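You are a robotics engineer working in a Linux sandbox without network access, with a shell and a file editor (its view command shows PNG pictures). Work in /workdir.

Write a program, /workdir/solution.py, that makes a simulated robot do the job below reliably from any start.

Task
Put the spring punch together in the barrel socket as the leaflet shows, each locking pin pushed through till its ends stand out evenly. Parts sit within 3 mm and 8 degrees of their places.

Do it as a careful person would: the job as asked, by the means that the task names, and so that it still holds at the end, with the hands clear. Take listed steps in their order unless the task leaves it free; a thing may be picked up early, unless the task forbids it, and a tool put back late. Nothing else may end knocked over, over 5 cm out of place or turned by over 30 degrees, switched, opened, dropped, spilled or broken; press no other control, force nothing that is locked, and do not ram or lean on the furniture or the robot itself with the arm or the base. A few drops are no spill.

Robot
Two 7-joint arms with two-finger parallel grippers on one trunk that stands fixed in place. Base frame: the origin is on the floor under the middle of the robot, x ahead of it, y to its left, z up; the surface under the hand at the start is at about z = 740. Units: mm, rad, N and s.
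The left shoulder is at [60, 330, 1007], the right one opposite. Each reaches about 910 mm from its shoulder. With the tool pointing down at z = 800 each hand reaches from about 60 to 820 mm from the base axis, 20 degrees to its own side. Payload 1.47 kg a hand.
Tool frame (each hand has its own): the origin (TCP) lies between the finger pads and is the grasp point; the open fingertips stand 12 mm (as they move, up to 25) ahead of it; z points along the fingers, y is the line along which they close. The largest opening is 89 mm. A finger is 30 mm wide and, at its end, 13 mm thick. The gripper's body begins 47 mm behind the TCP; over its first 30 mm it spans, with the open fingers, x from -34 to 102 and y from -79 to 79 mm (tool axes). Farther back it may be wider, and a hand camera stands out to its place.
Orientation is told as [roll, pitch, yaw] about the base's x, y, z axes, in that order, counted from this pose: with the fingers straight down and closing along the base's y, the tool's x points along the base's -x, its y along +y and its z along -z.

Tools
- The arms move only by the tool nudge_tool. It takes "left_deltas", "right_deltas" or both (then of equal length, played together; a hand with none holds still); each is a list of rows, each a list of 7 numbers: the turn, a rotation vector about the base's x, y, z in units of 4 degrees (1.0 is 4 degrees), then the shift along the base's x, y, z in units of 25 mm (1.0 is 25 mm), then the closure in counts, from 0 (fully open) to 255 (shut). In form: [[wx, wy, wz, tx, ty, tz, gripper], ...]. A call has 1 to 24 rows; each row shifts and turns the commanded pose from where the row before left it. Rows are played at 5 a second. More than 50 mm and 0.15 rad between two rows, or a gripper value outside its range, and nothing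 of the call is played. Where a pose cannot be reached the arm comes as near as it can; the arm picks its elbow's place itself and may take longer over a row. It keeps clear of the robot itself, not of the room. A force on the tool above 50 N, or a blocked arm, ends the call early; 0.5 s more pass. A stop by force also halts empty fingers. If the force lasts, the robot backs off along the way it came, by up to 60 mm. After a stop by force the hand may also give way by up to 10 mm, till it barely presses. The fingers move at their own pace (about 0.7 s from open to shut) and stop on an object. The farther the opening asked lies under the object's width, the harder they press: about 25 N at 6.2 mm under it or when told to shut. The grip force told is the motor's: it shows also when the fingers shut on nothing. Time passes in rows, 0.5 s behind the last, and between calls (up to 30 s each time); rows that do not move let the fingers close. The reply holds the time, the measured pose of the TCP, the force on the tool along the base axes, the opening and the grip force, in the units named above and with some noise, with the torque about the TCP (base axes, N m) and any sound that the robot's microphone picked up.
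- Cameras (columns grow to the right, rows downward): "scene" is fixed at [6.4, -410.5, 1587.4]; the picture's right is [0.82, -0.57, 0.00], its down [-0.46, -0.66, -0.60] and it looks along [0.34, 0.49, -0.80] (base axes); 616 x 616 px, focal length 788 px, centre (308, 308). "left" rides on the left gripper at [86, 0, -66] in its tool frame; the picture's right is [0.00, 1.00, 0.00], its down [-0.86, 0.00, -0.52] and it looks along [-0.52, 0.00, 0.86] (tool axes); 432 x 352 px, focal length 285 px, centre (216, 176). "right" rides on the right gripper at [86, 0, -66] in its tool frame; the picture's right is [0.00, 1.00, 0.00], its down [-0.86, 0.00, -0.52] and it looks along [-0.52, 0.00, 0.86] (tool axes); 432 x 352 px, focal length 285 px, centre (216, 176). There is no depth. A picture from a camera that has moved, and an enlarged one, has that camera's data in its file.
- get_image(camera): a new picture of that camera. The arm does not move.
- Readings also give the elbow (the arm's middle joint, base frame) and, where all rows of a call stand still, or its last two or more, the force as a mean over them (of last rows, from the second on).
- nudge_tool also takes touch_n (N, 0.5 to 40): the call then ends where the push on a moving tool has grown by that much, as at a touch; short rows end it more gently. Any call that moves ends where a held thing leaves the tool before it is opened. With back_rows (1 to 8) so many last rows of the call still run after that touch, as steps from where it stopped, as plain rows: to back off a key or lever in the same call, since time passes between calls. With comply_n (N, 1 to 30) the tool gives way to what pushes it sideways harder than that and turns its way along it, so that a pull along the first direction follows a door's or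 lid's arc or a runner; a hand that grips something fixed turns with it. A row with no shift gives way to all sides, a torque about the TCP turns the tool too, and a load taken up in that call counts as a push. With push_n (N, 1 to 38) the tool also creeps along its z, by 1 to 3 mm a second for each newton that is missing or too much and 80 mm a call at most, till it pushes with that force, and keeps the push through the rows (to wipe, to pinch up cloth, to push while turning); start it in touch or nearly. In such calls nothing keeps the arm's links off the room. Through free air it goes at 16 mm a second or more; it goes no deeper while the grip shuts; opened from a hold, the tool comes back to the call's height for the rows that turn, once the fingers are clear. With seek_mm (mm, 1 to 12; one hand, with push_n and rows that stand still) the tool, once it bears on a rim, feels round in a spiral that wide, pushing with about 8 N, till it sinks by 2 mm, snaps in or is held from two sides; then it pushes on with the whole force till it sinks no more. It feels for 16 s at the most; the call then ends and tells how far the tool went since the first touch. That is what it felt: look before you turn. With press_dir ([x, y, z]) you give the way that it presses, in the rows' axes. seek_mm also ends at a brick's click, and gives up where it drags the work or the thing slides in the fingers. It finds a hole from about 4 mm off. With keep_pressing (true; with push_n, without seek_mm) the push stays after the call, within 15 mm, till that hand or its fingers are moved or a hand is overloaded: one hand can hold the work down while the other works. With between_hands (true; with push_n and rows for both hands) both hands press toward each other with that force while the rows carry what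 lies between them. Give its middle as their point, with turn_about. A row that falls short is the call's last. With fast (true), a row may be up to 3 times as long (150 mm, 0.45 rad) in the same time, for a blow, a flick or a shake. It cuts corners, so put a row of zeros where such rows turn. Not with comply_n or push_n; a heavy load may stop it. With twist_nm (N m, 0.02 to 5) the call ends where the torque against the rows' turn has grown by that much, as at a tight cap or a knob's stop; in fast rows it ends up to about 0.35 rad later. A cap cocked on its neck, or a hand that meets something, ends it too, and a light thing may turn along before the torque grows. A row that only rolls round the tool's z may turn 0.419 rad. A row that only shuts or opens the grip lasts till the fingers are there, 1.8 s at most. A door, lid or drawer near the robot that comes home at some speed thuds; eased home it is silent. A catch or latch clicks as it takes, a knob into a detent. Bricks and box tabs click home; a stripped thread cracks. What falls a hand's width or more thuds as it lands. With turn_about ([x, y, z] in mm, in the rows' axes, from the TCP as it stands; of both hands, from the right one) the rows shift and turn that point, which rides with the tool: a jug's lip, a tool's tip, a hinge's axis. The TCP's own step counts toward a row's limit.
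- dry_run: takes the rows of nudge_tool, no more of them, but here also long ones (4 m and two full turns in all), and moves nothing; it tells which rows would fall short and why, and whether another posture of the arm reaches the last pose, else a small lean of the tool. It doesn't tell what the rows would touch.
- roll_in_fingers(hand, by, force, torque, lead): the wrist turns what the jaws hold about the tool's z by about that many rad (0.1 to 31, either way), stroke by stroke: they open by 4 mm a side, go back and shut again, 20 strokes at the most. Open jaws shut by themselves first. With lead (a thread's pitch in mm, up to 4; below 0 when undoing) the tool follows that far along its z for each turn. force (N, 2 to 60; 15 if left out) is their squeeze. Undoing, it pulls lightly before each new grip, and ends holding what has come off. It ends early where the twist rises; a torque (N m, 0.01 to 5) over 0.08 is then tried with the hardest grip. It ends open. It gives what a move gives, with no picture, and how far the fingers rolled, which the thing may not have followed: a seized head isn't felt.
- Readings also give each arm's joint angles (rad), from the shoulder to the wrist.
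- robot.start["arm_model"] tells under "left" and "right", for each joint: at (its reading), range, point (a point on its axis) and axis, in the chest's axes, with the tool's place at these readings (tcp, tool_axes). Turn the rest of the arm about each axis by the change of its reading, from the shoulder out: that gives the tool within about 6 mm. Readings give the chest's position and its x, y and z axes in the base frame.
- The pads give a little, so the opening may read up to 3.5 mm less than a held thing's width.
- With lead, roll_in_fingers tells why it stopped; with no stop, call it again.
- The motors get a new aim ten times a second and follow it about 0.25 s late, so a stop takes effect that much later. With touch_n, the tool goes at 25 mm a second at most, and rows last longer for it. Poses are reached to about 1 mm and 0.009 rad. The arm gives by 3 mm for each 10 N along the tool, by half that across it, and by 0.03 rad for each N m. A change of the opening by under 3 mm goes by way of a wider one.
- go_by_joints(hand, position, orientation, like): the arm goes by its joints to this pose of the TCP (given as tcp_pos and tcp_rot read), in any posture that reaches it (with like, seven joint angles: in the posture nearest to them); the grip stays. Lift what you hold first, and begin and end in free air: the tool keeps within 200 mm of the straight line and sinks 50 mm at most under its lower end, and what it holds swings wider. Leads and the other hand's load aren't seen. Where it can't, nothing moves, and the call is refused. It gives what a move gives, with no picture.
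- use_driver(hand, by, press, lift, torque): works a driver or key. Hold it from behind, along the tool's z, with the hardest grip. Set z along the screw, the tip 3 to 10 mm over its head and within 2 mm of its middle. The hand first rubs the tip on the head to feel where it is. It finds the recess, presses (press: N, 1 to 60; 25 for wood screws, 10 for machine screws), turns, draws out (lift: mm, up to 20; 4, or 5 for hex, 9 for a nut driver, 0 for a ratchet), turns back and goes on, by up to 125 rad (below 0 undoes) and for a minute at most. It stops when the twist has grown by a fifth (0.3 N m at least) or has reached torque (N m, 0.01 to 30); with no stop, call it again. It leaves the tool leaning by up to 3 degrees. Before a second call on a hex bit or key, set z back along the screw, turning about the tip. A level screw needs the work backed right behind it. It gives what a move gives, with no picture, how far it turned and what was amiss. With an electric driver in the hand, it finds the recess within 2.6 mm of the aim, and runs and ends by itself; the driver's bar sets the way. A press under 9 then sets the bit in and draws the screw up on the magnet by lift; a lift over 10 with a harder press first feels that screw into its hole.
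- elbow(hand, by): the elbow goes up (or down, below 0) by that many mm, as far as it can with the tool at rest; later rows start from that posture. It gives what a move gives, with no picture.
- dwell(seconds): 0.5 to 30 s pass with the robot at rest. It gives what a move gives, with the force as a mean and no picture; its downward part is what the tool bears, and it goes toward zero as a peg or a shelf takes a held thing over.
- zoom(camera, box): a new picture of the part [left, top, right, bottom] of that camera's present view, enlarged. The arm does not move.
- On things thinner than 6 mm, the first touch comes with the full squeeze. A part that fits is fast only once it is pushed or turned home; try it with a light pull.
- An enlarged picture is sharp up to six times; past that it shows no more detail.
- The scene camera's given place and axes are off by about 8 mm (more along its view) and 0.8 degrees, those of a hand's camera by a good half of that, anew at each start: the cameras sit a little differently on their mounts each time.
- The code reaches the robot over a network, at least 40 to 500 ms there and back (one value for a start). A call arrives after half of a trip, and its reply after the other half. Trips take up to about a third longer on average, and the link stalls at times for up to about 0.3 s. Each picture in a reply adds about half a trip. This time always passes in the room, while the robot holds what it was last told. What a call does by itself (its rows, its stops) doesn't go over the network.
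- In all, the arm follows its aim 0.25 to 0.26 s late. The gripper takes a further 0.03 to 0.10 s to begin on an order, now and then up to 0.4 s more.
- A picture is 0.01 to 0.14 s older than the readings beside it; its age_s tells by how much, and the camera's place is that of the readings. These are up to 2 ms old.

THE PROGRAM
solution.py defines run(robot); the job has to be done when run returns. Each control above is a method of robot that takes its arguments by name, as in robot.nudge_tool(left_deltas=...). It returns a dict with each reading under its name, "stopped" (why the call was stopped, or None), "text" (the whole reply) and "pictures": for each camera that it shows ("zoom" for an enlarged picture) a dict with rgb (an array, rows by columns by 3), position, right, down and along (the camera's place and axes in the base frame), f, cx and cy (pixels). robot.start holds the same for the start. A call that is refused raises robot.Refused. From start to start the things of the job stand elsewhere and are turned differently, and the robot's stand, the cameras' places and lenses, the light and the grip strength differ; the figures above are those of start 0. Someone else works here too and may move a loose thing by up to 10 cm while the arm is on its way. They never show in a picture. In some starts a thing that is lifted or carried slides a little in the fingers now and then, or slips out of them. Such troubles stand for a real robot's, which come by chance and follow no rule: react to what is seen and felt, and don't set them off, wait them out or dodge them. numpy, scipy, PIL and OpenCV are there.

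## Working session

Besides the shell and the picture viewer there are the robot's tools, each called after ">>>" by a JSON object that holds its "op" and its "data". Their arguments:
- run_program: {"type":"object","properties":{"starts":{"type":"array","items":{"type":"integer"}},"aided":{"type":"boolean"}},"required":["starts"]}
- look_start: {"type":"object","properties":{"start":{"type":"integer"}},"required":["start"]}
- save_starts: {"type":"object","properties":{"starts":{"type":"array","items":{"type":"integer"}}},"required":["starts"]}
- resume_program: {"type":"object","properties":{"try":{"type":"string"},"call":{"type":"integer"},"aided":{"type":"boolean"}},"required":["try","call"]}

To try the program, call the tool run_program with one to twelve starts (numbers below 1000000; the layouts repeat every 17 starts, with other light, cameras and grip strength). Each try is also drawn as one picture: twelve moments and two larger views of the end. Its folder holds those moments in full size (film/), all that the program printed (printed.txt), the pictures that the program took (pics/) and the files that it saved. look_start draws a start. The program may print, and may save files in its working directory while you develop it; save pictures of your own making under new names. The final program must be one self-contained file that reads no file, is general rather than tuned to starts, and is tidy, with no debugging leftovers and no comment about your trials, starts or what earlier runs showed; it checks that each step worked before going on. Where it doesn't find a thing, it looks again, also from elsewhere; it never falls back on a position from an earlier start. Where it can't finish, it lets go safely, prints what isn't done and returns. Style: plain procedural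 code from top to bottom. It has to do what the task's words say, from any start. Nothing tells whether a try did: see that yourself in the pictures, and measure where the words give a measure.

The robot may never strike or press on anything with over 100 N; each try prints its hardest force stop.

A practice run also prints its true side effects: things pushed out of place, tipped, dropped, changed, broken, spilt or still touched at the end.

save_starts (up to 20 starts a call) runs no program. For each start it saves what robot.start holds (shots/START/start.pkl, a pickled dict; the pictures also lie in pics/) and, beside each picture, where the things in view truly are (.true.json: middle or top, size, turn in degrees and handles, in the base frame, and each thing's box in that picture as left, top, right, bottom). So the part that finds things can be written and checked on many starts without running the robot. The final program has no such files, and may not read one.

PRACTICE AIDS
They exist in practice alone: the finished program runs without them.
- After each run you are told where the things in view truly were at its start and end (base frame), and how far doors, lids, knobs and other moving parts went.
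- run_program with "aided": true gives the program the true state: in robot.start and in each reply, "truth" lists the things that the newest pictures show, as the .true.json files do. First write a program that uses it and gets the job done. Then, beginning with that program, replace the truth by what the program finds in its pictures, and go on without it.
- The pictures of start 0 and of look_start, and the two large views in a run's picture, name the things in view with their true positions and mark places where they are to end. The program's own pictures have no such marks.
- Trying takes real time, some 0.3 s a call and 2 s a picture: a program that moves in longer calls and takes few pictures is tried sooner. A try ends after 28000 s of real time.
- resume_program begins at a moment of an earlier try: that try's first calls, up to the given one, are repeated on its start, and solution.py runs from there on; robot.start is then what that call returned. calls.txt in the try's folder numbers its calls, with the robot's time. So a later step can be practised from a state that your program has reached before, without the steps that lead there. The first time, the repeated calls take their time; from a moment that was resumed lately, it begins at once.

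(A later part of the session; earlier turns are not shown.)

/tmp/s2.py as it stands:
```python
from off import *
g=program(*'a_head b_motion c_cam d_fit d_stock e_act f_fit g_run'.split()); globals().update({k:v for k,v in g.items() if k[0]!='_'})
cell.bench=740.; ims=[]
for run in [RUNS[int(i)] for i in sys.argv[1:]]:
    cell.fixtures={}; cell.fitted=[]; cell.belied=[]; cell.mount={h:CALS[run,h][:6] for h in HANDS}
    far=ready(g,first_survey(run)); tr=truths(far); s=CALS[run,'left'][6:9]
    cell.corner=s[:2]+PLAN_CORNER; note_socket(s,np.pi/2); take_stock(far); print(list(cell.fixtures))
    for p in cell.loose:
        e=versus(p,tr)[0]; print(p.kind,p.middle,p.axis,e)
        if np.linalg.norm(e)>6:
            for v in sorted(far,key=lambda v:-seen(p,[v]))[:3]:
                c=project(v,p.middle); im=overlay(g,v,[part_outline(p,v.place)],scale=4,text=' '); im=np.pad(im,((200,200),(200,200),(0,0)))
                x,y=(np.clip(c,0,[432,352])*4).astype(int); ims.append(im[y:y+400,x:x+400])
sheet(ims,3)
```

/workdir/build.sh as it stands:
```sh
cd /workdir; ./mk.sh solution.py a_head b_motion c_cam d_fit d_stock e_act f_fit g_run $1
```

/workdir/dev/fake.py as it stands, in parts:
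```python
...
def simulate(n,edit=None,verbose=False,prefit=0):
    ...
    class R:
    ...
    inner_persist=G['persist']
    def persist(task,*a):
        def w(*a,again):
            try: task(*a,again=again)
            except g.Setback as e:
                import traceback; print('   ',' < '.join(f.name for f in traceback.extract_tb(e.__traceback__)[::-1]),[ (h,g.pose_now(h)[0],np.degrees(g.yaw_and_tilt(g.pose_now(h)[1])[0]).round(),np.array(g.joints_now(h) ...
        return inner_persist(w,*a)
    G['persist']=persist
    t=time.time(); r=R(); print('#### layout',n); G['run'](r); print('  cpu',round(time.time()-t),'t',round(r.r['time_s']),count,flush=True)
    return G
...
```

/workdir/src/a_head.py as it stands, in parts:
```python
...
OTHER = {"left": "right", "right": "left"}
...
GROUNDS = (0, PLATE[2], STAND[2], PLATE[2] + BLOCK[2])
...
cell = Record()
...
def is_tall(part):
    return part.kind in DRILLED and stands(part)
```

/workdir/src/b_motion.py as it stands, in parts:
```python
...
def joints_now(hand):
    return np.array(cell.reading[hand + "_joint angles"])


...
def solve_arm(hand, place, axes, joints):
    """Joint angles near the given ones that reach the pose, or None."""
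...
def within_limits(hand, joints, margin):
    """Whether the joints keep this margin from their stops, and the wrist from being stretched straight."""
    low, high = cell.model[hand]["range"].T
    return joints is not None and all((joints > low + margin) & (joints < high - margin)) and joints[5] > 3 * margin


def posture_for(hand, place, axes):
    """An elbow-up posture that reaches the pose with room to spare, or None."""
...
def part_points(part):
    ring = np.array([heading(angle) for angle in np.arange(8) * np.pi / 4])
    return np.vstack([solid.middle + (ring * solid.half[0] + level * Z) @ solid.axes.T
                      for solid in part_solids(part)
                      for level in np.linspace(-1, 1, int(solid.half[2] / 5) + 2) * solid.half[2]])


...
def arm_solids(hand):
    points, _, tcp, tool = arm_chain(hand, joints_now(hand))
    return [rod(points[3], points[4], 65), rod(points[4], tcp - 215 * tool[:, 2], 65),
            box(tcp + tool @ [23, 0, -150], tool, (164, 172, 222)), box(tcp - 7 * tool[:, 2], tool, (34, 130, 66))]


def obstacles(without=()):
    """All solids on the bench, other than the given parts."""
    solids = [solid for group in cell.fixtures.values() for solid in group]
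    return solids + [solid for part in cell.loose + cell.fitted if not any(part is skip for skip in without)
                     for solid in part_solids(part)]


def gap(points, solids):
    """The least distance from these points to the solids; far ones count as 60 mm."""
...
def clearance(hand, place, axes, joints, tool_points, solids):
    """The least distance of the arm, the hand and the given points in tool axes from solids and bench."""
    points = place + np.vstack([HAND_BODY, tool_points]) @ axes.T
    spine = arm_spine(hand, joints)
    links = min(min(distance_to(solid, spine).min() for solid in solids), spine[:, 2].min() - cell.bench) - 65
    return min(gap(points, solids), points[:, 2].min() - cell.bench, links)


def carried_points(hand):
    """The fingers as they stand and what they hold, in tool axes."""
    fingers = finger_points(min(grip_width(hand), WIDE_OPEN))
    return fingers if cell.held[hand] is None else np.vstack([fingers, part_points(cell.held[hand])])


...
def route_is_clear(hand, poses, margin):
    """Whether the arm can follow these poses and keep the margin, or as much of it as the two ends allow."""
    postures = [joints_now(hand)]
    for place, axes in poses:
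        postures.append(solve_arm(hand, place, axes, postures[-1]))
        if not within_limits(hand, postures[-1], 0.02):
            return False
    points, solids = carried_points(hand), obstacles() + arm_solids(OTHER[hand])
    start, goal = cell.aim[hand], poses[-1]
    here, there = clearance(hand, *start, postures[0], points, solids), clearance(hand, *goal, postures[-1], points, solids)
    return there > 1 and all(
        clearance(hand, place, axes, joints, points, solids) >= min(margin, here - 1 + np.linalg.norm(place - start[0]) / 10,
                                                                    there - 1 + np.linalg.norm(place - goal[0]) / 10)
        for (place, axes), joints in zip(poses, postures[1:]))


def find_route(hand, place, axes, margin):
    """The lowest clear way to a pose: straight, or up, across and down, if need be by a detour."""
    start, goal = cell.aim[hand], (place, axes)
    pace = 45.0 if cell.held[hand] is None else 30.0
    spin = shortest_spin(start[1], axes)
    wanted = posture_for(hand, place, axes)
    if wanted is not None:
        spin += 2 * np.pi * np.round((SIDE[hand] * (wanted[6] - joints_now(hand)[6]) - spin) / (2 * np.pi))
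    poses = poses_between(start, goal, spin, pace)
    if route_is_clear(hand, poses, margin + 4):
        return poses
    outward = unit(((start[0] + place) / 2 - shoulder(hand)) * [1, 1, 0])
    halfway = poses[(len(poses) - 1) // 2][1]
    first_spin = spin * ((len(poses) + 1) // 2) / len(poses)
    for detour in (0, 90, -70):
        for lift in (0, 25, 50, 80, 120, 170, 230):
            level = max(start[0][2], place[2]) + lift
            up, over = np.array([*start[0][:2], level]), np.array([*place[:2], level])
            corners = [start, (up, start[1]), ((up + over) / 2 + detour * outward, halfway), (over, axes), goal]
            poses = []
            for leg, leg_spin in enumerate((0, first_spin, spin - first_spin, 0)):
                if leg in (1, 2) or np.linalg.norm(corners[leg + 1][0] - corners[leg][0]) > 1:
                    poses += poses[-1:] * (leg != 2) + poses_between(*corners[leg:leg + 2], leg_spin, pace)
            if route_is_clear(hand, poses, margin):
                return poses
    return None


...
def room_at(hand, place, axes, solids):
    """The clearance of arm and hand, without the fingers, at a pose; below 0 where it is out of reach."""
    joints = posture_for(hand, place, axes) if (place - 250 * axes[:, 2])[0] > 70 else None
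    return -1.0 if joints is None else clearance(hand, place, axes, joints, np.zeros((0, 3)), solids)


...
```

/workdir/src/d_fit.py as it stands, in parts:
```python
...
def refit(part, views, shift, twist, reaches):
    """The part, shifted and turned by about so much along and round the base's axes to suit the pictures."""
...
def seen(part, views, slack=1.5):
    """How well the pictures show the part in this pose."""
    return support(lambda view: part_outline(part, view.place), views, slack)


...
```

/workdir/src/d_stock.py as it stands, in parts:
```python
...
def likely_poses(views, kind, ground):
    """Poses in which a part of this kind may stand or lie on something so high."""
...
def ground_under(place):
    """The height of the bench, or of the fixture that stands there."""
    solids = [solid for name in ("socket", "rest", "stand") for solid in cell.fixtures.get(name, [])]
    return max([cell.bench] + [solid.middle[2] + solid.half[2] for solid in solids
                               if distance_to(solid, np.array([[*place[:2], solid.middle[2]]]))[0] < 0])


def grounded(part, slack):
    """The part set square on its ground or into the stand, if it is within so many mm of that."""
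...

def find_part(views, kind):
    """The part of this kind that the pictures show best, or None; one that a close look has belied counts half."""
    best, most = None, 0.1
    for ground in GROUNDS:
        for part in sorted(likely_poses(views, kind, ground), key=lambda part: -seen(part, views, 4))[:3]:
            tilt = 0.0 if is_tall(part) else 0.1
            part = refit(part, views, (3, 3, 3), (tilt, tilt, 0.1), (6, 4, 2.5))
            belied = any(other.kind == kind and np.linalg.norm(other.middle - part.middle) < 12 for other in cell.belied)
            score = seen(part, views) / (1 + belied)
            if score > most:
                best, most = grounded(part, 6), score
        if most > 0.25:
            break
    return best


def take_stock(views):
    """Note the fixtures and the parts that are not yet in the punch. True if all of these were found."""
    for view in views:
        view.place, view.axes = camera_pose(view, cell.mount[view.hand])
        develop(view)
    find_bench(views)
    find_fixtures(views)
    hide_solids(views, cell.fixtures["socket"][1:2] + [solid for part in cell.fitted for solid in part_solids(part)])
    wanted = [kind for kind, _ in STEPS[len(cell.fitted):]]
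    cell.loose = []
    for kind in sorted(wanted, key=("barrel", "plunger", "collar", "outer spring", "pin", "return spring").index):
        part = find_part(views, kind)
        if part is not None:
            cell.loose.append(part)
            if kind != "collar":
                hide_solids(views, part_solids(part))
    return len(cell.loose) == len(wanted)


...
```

View /tmp/a.png

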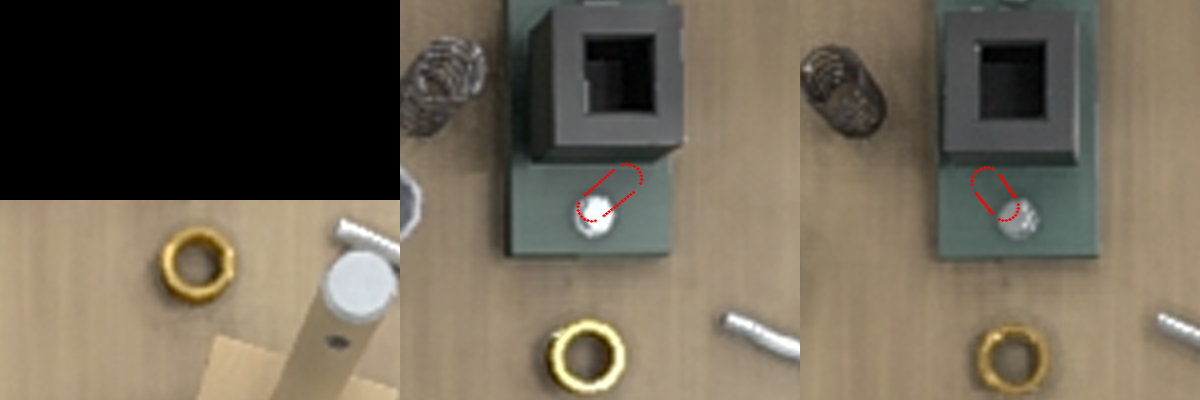

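```bash
cd /workdir && python3 - <<'E'
p='src/d_stock.py'; s=open(p).read()
a=s.index('def find_part'); b=s.index('def take_stock')
s=s[:a]+'''def is_doubtful(part):
    """Whether a part would float or lie inside the socket or the rest there, or a close look has missed it there."""
    points = part_points(part)
    return (points[:, 2].min() > ground_under(part.middle) + 9
            or gap(points, cell.fixtures["socket"] + cell.fixtures.get("rest", [])) < -2.5
            or any(other.kind == part.kind and np.linalg.norm(other.middle - part.middle) < 12 for other in cell.missed))


def find_part(views, kind):
    """The part of this kind that the pictures show best, or None."""
    best, most = None, 0.08
    for ground in GROUNDS:
        for part in sorted(likely_poses(views, kind, ground), key=lambda part: -seen(part, views, 4))[:4]:
            tilt = 0.0 if is_tall(part) else 0.1
            part = refit(part, views, (3, 3, 3), (tilt, tilt, 0.1), (6, 4, 2.5))
            score = seen(part, views) * (0.3 if is_doubtful(grounded(part, 6)) else 1)
            if score > most:
                best, most = grounded(part, 6), score
        if most > 0.25:
            break
    return best


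'''+s[b:]
s=s.replace("cell.belied","cell.missed")
open(p,'w').write(s)
E
sed -i 's/cell.belied/cell.missed/' src/g_run.py /tmp/s1.py /tmp/s2.py
cat > /tmp/f3.py <<'E'
import fake,sys,numpy as np
def edit(g,W,socket): pass
import types
src=open('/workdir/dev/fake.py').read().replace("    t=time.time(); r=R()","""    gb=G['go_before']
    def go_before(hand,goals):
        try: return gb(hand,goals)
        except g.NoWay:
            for place,axes,way,cost in goals:
                s=g.obstacles(); q=g.posture_for(hand,place-way,axes)
                print(place,way,cost,'room',g.room_at(hand,place,axes,s),g.room_at(hand,place-way,axes,s),q,'route',g.find_route(hand,place-way,axes,8) is not None, q is not None and g.clearance(hand,place-way,axes,q,g.carried_points(hand),s+g.arm_solids(g.OTHER[hand])))
            print(g.joints_now(hand)); sys.exit()
    G['go_before']=go_before
    t=time.time(); r=R()""")
exec(src)
E
./py /tmp/f3.py 8 8
```

```text
#### layout 8
  cal views 7
[ 317.3 -137.6  906.9] [ 0. 46.  0.] 0.0 room 47.88959056981517 60.0 [ 1.1  0.4 -0.   1.7  0.   1.1  2.7] route False 13.152946340034385
[ 327.3 -137.6  904.3] [ 0. 46.  0.] 1.0 room 45.09482901589163 60.0 [0.9 0.7 0.  1.3 0.4 1.5 2.4] route False 13.185481117221794
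[ 307.3 -137.6  904.3] [ 0. 46.  0.] 1.0 room -1.0 -1.0 None route False False
[317.3 -81.6 906.9] [ -0. -46.  -0.] 0.0 room 47.88959056981517 60.0 [ 1.  -0.  -0.   2.2  0.   0.9 -0.6] route False 13.152946340034385
[307.3 -81.6 904.3] [ -0. -46.  -0.] 1.0 room 45.09482901589163 60.0 [ 1.  -0.1  0.1  2.4 -0.7  0.7  0.1] route False 13.18548111722178
[327.3 -81.6 904.3] [ -0. -46.  -0.] 1.0 room 45.09482901589163 60.0 [ 0.8  0.3 -0.   1.9  0.4  1.4 -0.9] route False 13.18548111722178
[ 1.2  0.2  0.   2.3 -0.   0.6  0.7]
```

```bash
cd /workdir && python3 - <<'E'
s=open('/tmp/f3.py').read()
s=s.replace("print(g.joints_now(hand)); sys.exit()","""inner=G['route_is_clear']
            def ric(hand,poses,margin):
                q=g.joints_now(hand); pts=g.carried_points(hand); so=g.obstacles()+g.arm_solids(g.OTHER[hand]); cl=[]
                for p,a in poses:
                    q=g.solve_arm(hand,p,a,q)
                    if not g.within_limits(hand,q,.02): print('limit',p,q); return False
                    cl.append(g.clearance(hand,p,a,q,pts,so))
                print('here',g.clearance(hand,*g.cell.aim[hand],g.joints_now(hand),pts,so),np.array(cl)); return False
            G['route_is_clear']=ric; place,axes,way,cost=goals[3]; g.find_route(hand,place-way,axes,8); sys.exit()""")
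open('/tmp/f3.py','w').write(s)
E
./py /tmp/f3.py 8 8 | tail -24 | cut -c1-200
```

```text
[307.3 -81.6 904.3] [ -0. -46.  -0.] 1.0 room 45.09482901589163 60.0 [ 1.  -0.1  0.1  2.4 -0.7  0.7  0.1] route False 13.18548111722178
[327.3 -81.6 904.3] [ -0. -46.  -0.] 1.0 room 45.09482901589163 60.0 [ 0.8  0.3 -0.   1.9  0.4  1.4 -0.9] route False 13.18548111722178
here 7.704442040781192 [ 8.   6.4  6.6  3.6 13.4  9.2  7.4  8.3 13.2]
here 7.704442040781192 [ 7.7 11.7 24.6 47.7 52.8 52.8 44.7 37.3 30.4 24.1 18.5 11.9  8.   8.5 13.2]
here 7.704442040781192 [ 7.7 13.7 38.5 52.5 58.  58.  50.2 42.9 36.3 30.3 25.  19.  15.8 16.  19.7 19.7 13.2]
here 7.704442040781192 [ 7.7 13.  36.3 52.5 57.3 60.  60.  60.  54.9 49.8 45.7 42.4 39.  37.2 37.1 38.9 38.9 19.7 13.2]
here 7.704442040781192 [ 7.7 13.1 36.8 52.5 57.4 60.  60.  60.  60.  60.  60.  60.  60.  60.  60.  60.  60.  60.  41.9 20.6 13.2]
here 7.704442040781192 [ 7.7 11.9 31.2 52.6 55.  60.  60.  60.  60.  60.  60.  60.  60.  60.  60.  60.  60.  60.  60.  60.  60.  59.5 37.1 19.2 13.2]
here 7.704442040781192 [ 7.7 13.4 37.7 52.5 57.7 60.  60.  60.  60.  60.  60.  60.  60.  60.  60.  60.  60.  60.  60.  60.  60.  60.  60.  60.  45.  21.6 13.2]
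here 7.704442040781192 [ 7.7 13.5 38.  52.5 57.8 60.  60.  60.  60.  60.  60.  60.  60.  60.  60.  60.  60.  60.  60.  60.  60.  60.  60.  60.  60.  60.  60.  60.  45.8 21.9 13.2]
here 7.704442040781192 [ 7.7 11.7 24.6 47.7 52.8 52.8 38.6 32.1 20.2 12.6  2.2 -6.9 -7.  -8.6 13.2]
here 7.704442040781192 [ 7.7 13.7 38.5 52.5 58.  58.  44.2 38.  28.2 21.7 12.5  9.2  9.2 10.  19.7 19.7 13.2]
here 7.704442040781192 [ 7.7 13.  36.3 52.5 57.3 60.  60.  56.  51.2 44.3 39.4 35.2 34.2 34.2 35.  38.9 38.9 19.7 13.2]
here 7.704442040781192 [ 7.7 13.1 36.8 52.5 57.4 60.  60.  60.  60.  60.  60.  60.  60.  60.  60.  60.  60.  60.  41.9 20.6 13.2]
here 7.704442040781192 [ 7.7 11.9 31.2 52.6 55.  60.  60.  60.  60.  60.  60.  60.  60.  60.  60.  60.  60.  60.  60.  60.  60.  59.5 37.1 19.2 13.2]
here 7.704442040781192 [ 7.7 13.4 37.7 52.5 57.7 60.  60.  60.  60.  60.  60.  60.  60.  60.  60.  60.  60.  60.  60.  60.  60.  60.  60.  60.  45.  21.6 13.2]
here 7.704442040781192 [ 7.7 13.5 38.  52.5 57.8 60.  60.  60.  60.  60.  60.  60.  60.  60.  60.  60.  60.  60.  60.  60.  60.  60.  60.  60.  60.  60.  60.  60.  45.8 21.9 13.2]
here 7.704442040781192 [ 7.7 11.7 24.6 47.7 52.8 52.8 52.6 55.6 60.  60.  60.  60.  42.  25.5 13.2]
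here 7.704442040781192 [ 7.7 13.7 38.5 52.5 58.  58.  57.8 60.  60.  60.  60.  60.  47.3 31.3 19.7 19.7 13.2]
here 7.704442040781192 [ 7.7 13.  36.3 52.5 57.3 60.  60.  60.  60.  60.  60.  60.  60.  58.3 46.  38.9 38.9 19.7 13.2]
here 7.704442040781192 [ 7.7 13.1 36.8 52.5 57.4 60.  60.  60.  60.  60.  60.  60.  60.  60.  60.  60.  60.  60.  41.9 20.6 13.2]
here 7.704442040781192 [ 7.7 11.9 31.2 52.6 55.  60.  60.  60.  60.  60.  60.  60.  60.  60.  60.  60.  60.  60.  60.  60.  60.  59.5 37.1 19.2 13.2]
here 7.704442040781192 [ 7.7 13.4 37.7 52.5 57.7 60.  60.  60.  60.  60.  60.  60.  60.  60.  60.  60.  60.  60.  60.  60.  60.  60.  60.  60.  45.  21.6 13.2]
here 7.704442040781192 [ 7.7 13.5 38.  52.5 57.8 60.  60.  60.  60.  60.  60.  60.  60.  60.  60.  60.  60.  60.  60.  60.  60.  60.  60.  60.  60.  60.  60.  60.  45.8 21.9 13.2]
```

```bash
cd /workdir && python3 - <<'E'
p='src/b_motion.py'; s=open(p).read()
a=s.index('    start, goal = cell.aim[hand], poses[-1]\n'); b=s.index('def find_route')
s=s[:a]+'''    ends = cell.aim[hand], poses[-1]
    rooms = [clearance(hand, *end, joints, points, solids) for end, joints in zip(ends, (postures[0], postures[-1]))]

    def needed(place):
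        return min(margin, *(room - 1 + np.linalg.norm((place - end[0])[:2]) / 10 for room, end in zip(rooms, ends)))
    return rooms[1] > 1 and all(clearance(hand, place, axes, joints, points, solids) >= needed(place)
                                for (place, axes), joints in zip(poses, postures[1:]))


'''+s[b:]
open(p,'w').write(s)
E
(./py dev/fake.py 8 3 4 > /tmp/f1.txt 2>&1 &); ./py /tmp/s2.py 14 8 2 | cut -c1-100; cat /tmp/f1.txt; ./build.sh z_dev
```

```text
['socket', 'unseen', 'leaflet', 'rest', 'stand']
barrel [464.37  48.78 782.5 ] [0. 0. 1.] [-0.63 -0.22  0.5 ]
plunger [345.64 169.05 816.  ] [0. 0. 1.] [-1.36  0.05  0.  ]
collar [369.23  85.3  744.  ] [0. 0. 1.] [0.23 0.3  0.  ]
outer spring [426.6 -10.7 759. ] [0. 0. 1.] [-1.4 -0.7  0. ]
pin [ 300.53 -234.35  743.  ] [0.95 0.3  0.  ] [-0.47 -2.35  0.  ]
pin [296.39  77.74 743.  ] [-0.91  0.41 -0.  ] [-1.61 -1.26  0.  ]
return spring [362.6  224.67 768.  ] [0. 0. 1.] [-1.4  -0.33  0.  ]
['socket', 'unseen', 'leaflet', 'rest', 'stand']
barrel [225.37  95.76 782.5 ] [0. 0. 1.] [-0.63 -2.24  0.5 ]
plunger [379.06 106.78 816.  ] [0. 0. 1.] [-0.94 -1.22  0.  ]
collar [451.75 173.88 744.  ] [0. 0. 1.] [-0.25 -0.12  0.  ]
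outer spring [ 236.47 -116.43  759.  ] [0. 0. 1.] [-0.53 -2.43  0.  ]
pin [388.64  40.69 743.  ] [-0.95  0.33 -0.  ] [-0.36 -2.31  0.  ]
pin [392.92 -69.49 743.  ] [0.98 0.19 0.  ] [-0.08 -1.49  0.  ]
return spring [365.1  160.79 768.  ] [0. 0. 1.] [-0.9  -3.21  0.  ]
['socket', 'unseen', 'leaflet', 'rest', 'stand']
barrel [ 222.78 -134.09  752.5 ] [ 1.   -0.01 -0.  ] [ 6.78 -0.09 -0.5 ]
plunger [350.42  44.17 816.  ] [0. 0. 1.] [-0.58 -0.83  0.  ]
collar [ 481.62 -129.33  744.  ] [0. 0. 1.] [ 0.62 -1.33 -3.  ]
outer spring [425.96 -92.   759.  ] [0. 0. 1.] [-0.04 -2.    0.  ]
pin [260.74  37.78 743.  ] [-0.99  0.1  -0.  ] [-1.26 -0.22  0.  ]
pin [ 476.09 -116.03  743.  ] [-0.37  0.93 -0.  ] [-0.91 -1.03  0.  ]
return spring [386.57  90.09 768.  ] [0. 0. 1.] [ 0.57 -0.91  0.  ]
#### layout 8
  cal views 7
The punch is assembled.
  cpu 9 t 714 {'calls': 426, 'pics': 78, 'nolook': 0}
#### layout 3
  cal views 7
  set down pin [200. 210.   3.]
The punch is assembled.
  cpu 9 t 781 {'calls': 459, 'pics': 82, 'nolook': 0}
#### layout 4
The punch is assembled.
  cpu 7 t 731 {'calls': 429, 'pics': 79, 'nolook': 0}
```

>>> {"op": "run_program", "data": {"starts": [119,121,125,133], "aided": true}}

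```text
start 119: the program ran to its end; ended at 2171 s after 1155 calls; force stops 0; side effects: none; picture: runs/020_start119/film.png
truly, at the start (base frame, mm): drilled barrel middle [449.0, 73.0, 782.0], turned -78.0 degrees; return spring middle [374.0, 162.0, 768.0], turned -88.0 degrees; pointed plunger middle [375.0, 104.0, 816.0], turned -88.0 degrees; locking pin middle [241.0, -180.0, 743.0], turned -90.0 degrees; outer spring middle [423.0, -129.0, 759.0], turned 65.0 degrees; brass collar middle [254.0, 58.0, 744.0], turned -128.0 degrees; locking pin middle [238.0, -117.0, 743.0], turned 158.0 degrees; pin rest middle [327.0, -160.0, 752.0], turned -90.0 degrees; plunger stand middle [374.0, 164.0, 765.0], turned -88.0 degrees; leaflet middle [653.0, -10.0, 873.0], turned -99.0 degrees
truly, at the end (base frame, mm): drilled barrel middle [275.0, -103.0, 752.0], turned -97.0 degrees; pointed plunger middle [311.0, -108.0, 752.0], turned -88.0 degrees; locking pin middle [321.0, -1.0, 765.0], turned -164.0 degrees; locking pin middle [304.0, -108.0, 760.0], turned 83.0 degrees; scrap tray middle [442.0, -550.0, 754.0], turned -90.0 degrees; leaflet middle [641.0, -750.0, 873.0], turned -90.0 degrees
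Setback: stopped in row 14 (left hand): the held thing left the tool; the commanded pose is now the measured one
Setback: the pin is not where it seemed to be
Setback: the pin is not in its place
Setback: the pin is not to be seen
Setback: the pin is not to be seen
Setback: the pin is not to be seen
Setback: the pin is not to be seen
Setback: the pin is not where it seemed to be
Not done: fit the pin (step 4); fit the outer spring (step 5); fit the collar (step 6); fit the pin (step 7); check the lower pin

start 121: the program ran to its end; ended at 1250 s after 935 calls; force stops 0; side effects: none; picture: runs/020_start121/film.png
truly, at the start (base frame, mm): drilled barrel middle [216.0, -134.0, 753.0], turned -91.0 degrees; return spring middle [386.0, 91.0, 768.0], turned -127.0 degrees; pointed plunger middle [351.0, 45.0, 816.0], turned -127.0 degrees; locking pin middle [477.0, -115.0, 743.0], turned 112.0 degrees; outer spring middle [426.0, -90.0, 759.0], turned -4.0 degrees; brass collar middle [481.0, -128.0, 747.0], turned 143.0 degrees; locking pin middle [262.0, 38.0, 743.0], turned -5.0 degrees; pin rest middle [327.0, -260.0, 752.0], turned -90.0 degrees; plunger stand middle [387.0, 92.0, 765.0], turned -127.0 degrees; leaflet middle [633.0, -68.0, 873.0], turned -84.0 degrees; scrap tray middle [442.0, -650.0, 754.0], turned -90.0 degrees
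truly, at the end (base frame, mm): drilled barrel middle [317.0, -110.0, 792.0], turned -91.0 degrees; return spring middle [317.0, -110.0, 778.0], turned -149.0 degrees; pointed plunger middle [317.0, -110.0, 828.0], turned -89.0 degrees; locking pin middle [317.0, -109.0, 885.0], turned 90.0 degrees; outer spring middle [317.0, -110.0, 854.0], turned -12.0 degrees; brass collar middle [317.0, -110.0, 877.0], turned 140.0 degrees; locking pin middle [317.0, -109.0, 822.0], turned -90.0 degrees; scrap tray middle [442.0, -650.0, 754.0], turned -90.0 degrees
Setback: the barrel does not go in
The punch is assembled.

start 125: the program ran to its end; ended at 916 s after 653 calls; force stops 0; side effects: none; picture: runs/020_start125/film.png
truly, at the start (base frame, mm): drilled barrel middle [288.0, 93.0, 782.0], turned 26.0 degrees; return spring middle [354.0, 214.0, 768.0], turned -99.0 degrees; pointed plunger middle [346.0, 157.0, 816.0], turned -99.0 degrees; locking pin middle [306.0, 25.0, 751.0], turned -19.0 degrees; outer spring middle [429.0, 160.0, 759.0], turned -172.0 degrees; brass collar middle [226.0, -63.0, 744.0], turned -71.0 degrees; locking pin middle [396.0, -78.0, 743.0], turned 44.0 degrees; leaflet middle [558.0, -109.0, 873.0], turned -86.0 degrees; pin rest middle [327.0, -160.0, 752.0], turned -90.0 degrees; plunger stand middle [354.0, 216.0, 765.0], turned -99.0 degrees
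truly, at the end (base frame, mm): drilled barrel middle [317.0, -10.0, 792.0], turned 90.0 degrees; return spring middle [317.0, -9.0, 778.0], turned -90.0 degrees; pointed plunger middle [317.0, -10.0, 828.0], turned -90.0 degrees; locking pin middle [317.0, -10.0, 822.0], turned -90.0 degrees; outer spring middle [317.0, -10.0, 854.0], turned -172.0 degrees; brass collar middle [317.0, -10.0, 877.0], turned -72.0 degrees; locking pin middle [317.0, -9.0, 885.0], turned 91.0 degrees; scrap tray middle [442.0, -550.0, 754.0], turned -90.0 degrees; leaflet middle [641.0, -750.0, 873.0], turned -90.0 degrees
The punch is assembled.

start 133: the program ran to its end; ended at 1341 s after 918 calls; force stops 0; side effects: none; picture: runs/020_start133/film.png
truly, at the start (base frame, mm): drilled barrel middle [498.0, 96.0, 782.0], turned 28.0 degrees; return spring middle [672.0, 177.0, 768.0], turned -108.0 degrees; pointed plunger middle [654.0, 122.0, 816.0], turned -108.0 degrees; locking pin middle [549.0, 165.0, 743.0], turned -139.0 degrees; outer spring middle [495.0, 44.0, 759.0], turned -85.0 degrees; brass collar middle [620.0, 4.0, 744.0], turned 35.0 degrees; locking pin middle [683.0, -79.0, 743.0], turned -5.0 degrees; pin rest middle [577.0, -110.0, 752.0], turned -90.0 degrees; plunger stand middle [673.0, 179.0, 765.0], turned -108.0 degrees
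truly, at the end (base frame, mm): drilled barrel middle [551.0, -58.0, 752.0], turned 78.0 degrees; pointed plunger middle [516.0, -50.0, 752.0], turned -102.0 degrees; outer spring middle [476.0, -43.0, 752.0], turned 78.0 degrees; brass collar middle [453.0, -38.0, 753.0], turned -103.0 degrees
Setback: no clear way for the right hand
Setback: stopped in row 16 (right hand): the held thing left the tool; the commanded pose is now the measured one
Setback: the pin is not in its place
Setback: the pin is not in its place
Setback: the pin is not in its place
Setback: the pin is not in its place
Setback: the pin is not in its place
Setback: the pin is not in its place
Setback: the pin is not in its place
Not done: check the lower pin
```

```bash
cd /workdir; cut -c1-190 runs/020_start119/log.txt | head -120
```

```text
[0 t0 v0] == clear_hands  cpu 0
[5 t11 v0] == outer  cpu 0
[45 t63 v12]   calibrate 6 0.45 [315.3 -16.6 740. ] 89.92 [ 1.4 -1.9  3.4 -4.  -6.4 -2.3] [0. 0. 0. 0. 0. 0.]
[45 t63 v12]   calibrate 6 0.47 [315.3 -16.6 740. ] 89.92 [ 1.4 -1.9  3.4 -4.  -6.4 -2.3] [-6.3 -3.1  1.6  2.6 -6.6 -7.9]
[45 t63 v12]    stock barrel at [450.5  66.8 782.5] err [ 1.5 -6.2  0.5] tilt 0/0 0.58
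[45 t63 v12]    stock plunger at [373.4  97.  816. ] err [-1.6 -7.   0. ] tilt 0/0 0.52
[45 t63 v12]    stock collar at [253.6  51.5 744. ] err [-0.4 -6.5  0. ] tilt 0/0 0.64
[45 t63 v12]    stock outer spring at [ 419.8 -133.8  759. ] err [-3.2 -4.8  0. ] tilt 0/0 0.27
[45 t63 v12]    stock pin at [ 234.9 -124.4  743. ] err [-3.1 -7.4  0. ] tilt 90/0 yaw err -0.3 0.57
[45 t63 v12]    stock pin at [ 239.  -186.6  743. ] err [-2.  -6.6  0. ] tilt 90/0 yaw err 0.6 0.54
[45 t63 v12]    stock return spring at [373.9 156.1 768. ] err [-0.1 -5.9  0. ] tilt 0/0 0.38
[45 t63 v12]   stock done True 12 ['robot', 'socket', 'unseen', 'leaflet', 'rest', 'stand'] cpu 20
[69 t120 v20]   calibrate 8 0.72 [316.9 -10.  740. ] 89.92 [0. 0. 0. 0. 0. 0.] [-1.4  2.9 -2.1  4.1 -7.1  2.4]
[96 t167 v28]   calibrate 8 0.75 [317.1 -10.4 740. ] 89.87 [-5.   3.5  3.1  3.3 -6.7  0.7] [-1.4  2.9 -2.1  4.1 -7.1  2.4]
[96 t167 v28]   calibrate 16 0.76 [317.1 -10.2 740. ] 89.76 [-4.7  3.4  3.3  2.2 -9.1  1.7] [-1.2  3.2 -1.9  3.8 -8.8  5.8]
[96 t167 v28]    stock barrel at [449.2  72.2 782.5] err [ 0.2 -0.8  0.5] tilt 0/0 0.60
[96 t167 v28]    stock plunger at [375.4 103.9 816. ] err [ 0.4 -0.1  0. ] tilt 0/0 0.59
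[96 t167 v28]    stock collar at [255.4  58.7 744. ] err [1.4 0.7 0. ] tilt 0/0 0.58
[96 t167 v28]    stock outer spring at [ 423.3 -131.3  759. ] err [ 0.3 -2.3  0. ] tilt 0/0 0.28
[96 t167 v28]    stock pin at [ 240.5 -181.2  743. ] err [-0.5 -1.2  0. ] tilt 90/0 yaw err -0.6 0.61
[96 t167 v28]    stock pin at [ 236.3 -118.   743. ] err [-1.7 -1.   0. ] tilt 90/0 yaw err 0.1 0.60
[96 t167 v28]    stock return spring at [374.5 161.9 768. ] err [ 0.5 -0.1  0. ] tilt 0/0 0.41
[96 t167 v28]   stock done True 12 ['robot', 'socket', 'unseen', 'leaflet', 'rest', 'stand'] cpu 41
[96 t167 v28] == make_room  cpu 41
[96 t167 v28] == do_step barrel  cpu 41
[105 t203 v31]    examine barrel at [448.8  72.5 782.5] err [-0.2 -0.5  0.5] tilt 0/0 bore err -0.6 0.93
[118 t222 v32]    last look left barrel at [448.5  72.  782.5] err [-0.5 -1.   0.5] tilt 0/0 bore err -0.6 0.88
[127 t234 v33]    sag -2.0 barrel at [448.9  72.  782.5] err [-0.1 -1.  -0.5] tilt 0/0 bore err -0.6
[130 t238 v34]    sag -2.0 barrel at [448.4  71.3 802.9] err [ 0.4 -0.7 -0.1] tilt 0/0 bore err -0.4
[130 t238 v34]    picked left barrel [ 1.4  0.  32.5] [  0.2   0.  -57.3] yaw 90 w 24.3
[136 t246 v35]    sag -2.0 barrel at [316.7 -10.1 838.3] err [-0.3 -1.1  0.3] tilt 0/0 bore err -0.3
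[149 t265 v35]     touch short by [-0.5 -0.  -1.8] [-0.7, -1.7, -2.8] [317.5 -10.3 792.4]
[149 t265 v35]    lower_in True [317.1 -10.2 812.5] [317.5 -10.3 792.4]
[161 t283 v38]   in place True barrel at [317.6 -10.4 792.5] err [ 0.6 -0.4  0.5] tilt 0/0 bore err -0.5 0.92 [0.57] off axis [ 0.3 -0.1  0. ]
[164 t288 v39]    bore light -0.25
[164 t288 v39] == do_step return spring  cpu 42
[173 t304 v42]    examine return spring at [373.8 162.6 768. ] err [-0.2  0.6  0. ] tilt 0/0 0.54
[182 t320 v43]    last look left return spring at [373.4 161.9 768. ] err [-0.6 -0.1  0. ] tilt 0/0 0.57
[189 t331 v43]    picked left return spring [-5.4  0.  34.1] [ 29.7   0.  -49. ] yaw 75 w 9.1
[212 t365 v43]    lower_in True [317.6 -10.4 859. ] [318.3 -10.7 831.5]
[218 t372 v44]    bore light -1.21
[218 t372 v44]   in place True return spring at [317.3 -10.2 778. ] err [-0.7 -0.2  0. ] tilt 0/0 0.54 [0.54] off axis [0. 0. 0.]
[218 t372 v44] == do_step plunger  cpu 43
[227 t386 v47]    examine plunger at [375.6 103.7 816. ] err [ 0.6 -0.3  0. ] tilt 0/0 bore err 1.8 0.83
[236 t399 v48]    last look left plunger at [375.  103.3 816. ] err [ 0.  -0.7  0. ] tilt 0/0 bore err 1.8 0.85
[249 t417 v49]    sag -1.0 plunger at [376.9 103.3 816. ] err [-0.1 -0.7  0. ] tilt 1/0 bore err 1.8
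[252 t421 v50]    sag -1.0 plunger at [376.7 103.  870.7] err [-0.3 -0.  -0.3] tilt 1/0 bore err 1.9
[252 t421 v50]    picked left plunger [-1.2  0.  59.9] [ -0.2   0.  -57.3] yaw 90 w 18.2
[260 t431 v51]    sag -1.0 plunger at [316.7 -10.4 928.7] err [-0.3 -0.4 -0.3] tilt 1/1 bore err 2.6
[277 t457 v51]     touch short by [ 0.1  0.6 -1.7] [-0.1, 0.1, -0.6] [317.5 -10.5 827.7]
[277 t457 v51]    lower_in True [317.6 -10.4 861. ] [317.5 -10.5 827.7]
[289 t476 v54]   in place True plunger at [317.  -10.9 828. ] err [-0.  -0.9  0. ] tilt 0/0 bore err 2.0 0.81 [0.55] off axis [-0.6 -0.5  0. ]
[289 t476 v54] == do_step pin  cpu 44
[289 t476 v54]   negative check:
[296 t491 v56]   in place False pin at [317.6 -10.3 822. ] err [ 79.6 106.7  79. ] tilt 90/0 yaw err -68.2 0.81 [0.0] off axis [0. 0. 0.]
[305 t508 v59]    examine pin at [ 241.1 -180.5  743. ] err [ 0.1 -0.5  0. ] tilt 90/0 yaw err 0.4 0.59
[314 t523 v62]    examine pin at [ 237.8 -118.2  743. ] err [-0.2 -1.2  0. ] tilt 90/0 yaw err -0.2 0.71
[323 t537 v63]    last look left pin at [ 238.2 -118.   743. ] err [ 0.2 -1.   0. ] tilt 90/0 yaw err -0.2 0.57
[329 t546 v63]     touch short by [-0.6 -0.4 -0.6] [-0.2, -0.1, 0.0] None
[331 t549 v63]    picked left pin [27.5  0.  21.6] [57.3  0.   0.1] yaw 158 w 6.1
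[381 t629 v65]   in place True pin at [317.6 -11.7 822. ] err [0.6 0.3 0. ] tilt 90/56 yaw err 0.8 0.71 [0.58] off axis [-0.  -1.4  0. ]
[383 t632 v65]    STOP stopped in row 14 (left hand): the held thing left the tool; the commanded pose is now the measured one
[383 t636 v65] SETBACK stopped in row 14 (left hand): the held thing left the tool; the commanded pose is now the measured one | play < travel < go_before < even_out < do_step
[386 t645 v65] == do_step pin again cpu 48
[394 t660 v67]   in place False pin at [317.6 -10.3 822. ] err [13.6 97.7 62. ] tilt 90/82 yaw err 6.8 0.71 [0.0] off axis [0. 0. 0.]
[437 t724 v79]    stock collar at [255.9  58.3 744. ] err [1.9 0.3 0. ] tilt 0/0 0.64
[437 t724 v79]    stock outer spring at [ 423.  -130.6  759. ] err [ 0.  -1.6  0. ] tilt 0/0 0.26
[437 t724 v79]    stock pin at [ 240.4 -182.1  743. ] err [-0.6 -2.1  0. ] tilt 90/0 yaw err -1.8 0.56
[437 t724 v79]    stock pin NONE None
[437 t724 v79]   stock done False 12 ['robot', 'socket', 'unseen', 'leaflet', 'rest', 'stand'] cpu 67
[479 t802 v91]    stock collar at [255.1  58.5 744. ] err [1.1 0.5 0. ] tilt 0/0 0.61
[479 t802 v91]    stock outer spring at [ 423.4 -130.5  759. ] err [ 0.4 -1.5  0. ] tilt 0/0 0.30
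[479 t802 v91]    stock pin at [ 240.6 -181.5  743. ] err [-0.4 -1.5  0. ] tilt 90/0 yaw err -0.6 0.59
[479 t802 v91]    stock pin at [ 360.8 -122.8  750.7] err [ 56.8 -14.8  -9.3] tilt 88/82 yaw err 89.6 0.08
[479 t802 v91]   stock done True 24 ['robot', 'socket', 'unseen', 'leaflet', 'rest', 'stand'] cpu 95
[488 t843 v94]    examine pin at [ 241.2 -179.9  743. ] err [0.2 0.1 0. ] tilt 90/0 yaw err -0.2 0.69
[497 t859 v97]    examine FAILED pin at [ 360.8 -122.8  750.7] err [ 56.8 -14.8  -9.3] tilt 88/82 yaw err 89.6 [0.09] 0.0
[497 t859 v97] SETBACK the pin is not where it seemed to be | examine < take < fit_pin < do_step
[500 t866 v97] == do_step pin again cpu 96
[508 t880 v99]   in place False pin at [317.6 -10.3 822. ] err [13.6 97.7 62. ] tilt 90/82 yaw err 6.8 0.09 [0.0] off axis [0. 0. 0.]
[550 t942 v111]    stock collar at [255.9  58.6 744. ] err [1.9 0.6 0. ] tilt 0/0 0.57
[550 t942 v111]    stock outer spring at [ 423.7 -130.8  759. ] err [ 0.7 -1.8  0. ] tilt 0/0 0.31
[550 t942 v111]    stock pin at [ 241.1 -181.3  743. ] err [ 0.1 -1.3  0. ] tilt 90/0 yaw err 1.5 0.49
[550 t942 v111]    stock pin NONE None
[550 t942 v111]   stock done False 12 ['robot', 'socket', 'unseen', 'leaflet', 'rest', 'stand'] cpu 114
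[592 t1017 v123]    stock collar at [255.8  58.4 744. ] err [1.8 0.4 0. ] tilt 0/0 0.60
[592 t1017 v123]    stock outer spring at [ 423.5 -131.   759. ] err [ 0.5 -2.   0. ] tilt 0/0 0.32
[592 t1017 v123]    stock pin at [ 240.8 -181.6  743. ] err [-0.2 -1.6  0. ] tilt 90/0 yaw err 0.5 0.57
[592 t1017 v123]    stock pin NONE None
[592 t1017 v123]   stock done False 24 ['robot', 'socket', 'unseen', 'leaflet', 'rest', 'stand'] cpu 142
[601 t1058 v126]    examine pin at [ 241.1 -180.3  743. ] err [ 0.1 -0.3  0. ] tilt 90/0 yaw err -0.0 0.64
[611 t1077 v127]    last look left pin at [ 241.9 -180.9  743. ] err [ 0.9 -0.9  0. ] tilt 90/0 yaw err 0.1 0.54
[617 t1086 v127]     touch short by [ 0.8  1.3 -0.5] [-0.3, -0.4, -0.2] None
[619 t1089 v127]    picked left pin [26.9  0.  21.9] [57.3  0.   0.1] yaw 90 w 5.9
[668 t1167 v129]   in place False pin at [317.6 -10.3 822. ] err [-3.4 -9.3 57. ] tilt 90/74 yaw err 73.8 0.64 [0.0] off axis [0. 0. 0.]
[668 t1167 v129] SETBACK the pin is not in its place | confirm < do_step
[671 t1176 v129] == do_step pin again cpu 144
[679 t1191 v131]   in place False pin at [317.6 -10.3 822. ] err [-3.4 -9.3 57. ] tilt 90/74 yaw err 73.8 0.64 [0.0] off axis [0. 0. 0.]
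[721 t1253 v143]    stock collar at [254.6  59.6 744. ] err [0.6 1.6 0. ] tilt 0/0 0.52
[721 t1253 v143]    stock outer spring at [ 423.5 -131.2  759. ] err [ 0.5 -2.2  0. ] tilt 0/0 0.28
[721 t1253 v143]    stock pin at [ 285.1 -152.2  751. ] err [-18.9 -44.2  -9. ] tilt 90/82 yaw err 5.3 0.09
[721 t1253 v143]    stock pin NONE None
[721 t1253 v143]   stock done False 12 ['robot', 'socket', 'unseen', 'leaflet', 'rest', 'stand'] cpu 169
[763 t1334 v155]    stock collar at [255.1  58.5 744. ] err [1.1 0.5 0. ] tilt 0/0 0.56
[763 t1334 v155]    stock outer spring at [ 423.3 -131.1  759. ] err [ 0.3 -2.1  0. ] tilt 0/0 0.32
[763 t1334 v155]    stock pin NONE None
[763 t1334 v155]    stock pin NONE None
[763 t1334 v155]   stock done False 24 ['robot', 'socket', 'unseen', 'leaflet', 'rest', 'stand'] cpu 207
[763 t1334 v155] SETBACK the pin is not to be seen | take < fit_pin < do_step
[766 t1370 v155] == do_step pin again cpu 207
[774 t1385 v157]   in place False pin at [317.6 -10.3 822. ] err [-3.4 -9.3 57. ] tilt 90/74 yaw err 73.8 0.01 [0.0] off axis [0. 0. 0.]
[816 t1446 v169]    stock collar at [254.9  58.6 744. ] err [0.9 0.6 0. ] tilt 0/0 0.58
[816 t1446 v169]    stock outer spring at [ 423.7 -130.8  759. ] err [ 0.7 -1.8  0. ] tilt 0/0 0.32
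[816 t1446 v169]    stock pin NONE None
[816 t1446 v169]    stock pin NONE None
[816 t1446 v169]   stock done False 12 ['robot', 'socket', 'unseen', 'leaflet', 'rest', 'stand'] cpu 231
[858 t1526 v181]    stock collar at [255.2  58.4 744. ] err [1.2 0.4 0. ] tilt 0/0 0.61
[858 t1526 v181]    stock outer spring at [ 423.7 -131.2  759. ] err [ 0.7 -2.2  0. ] tilt 0/0 0.34
[858 t1526 v181]    stock pin NONE None
[858 t1526 v181]    stock pin NONE None
```

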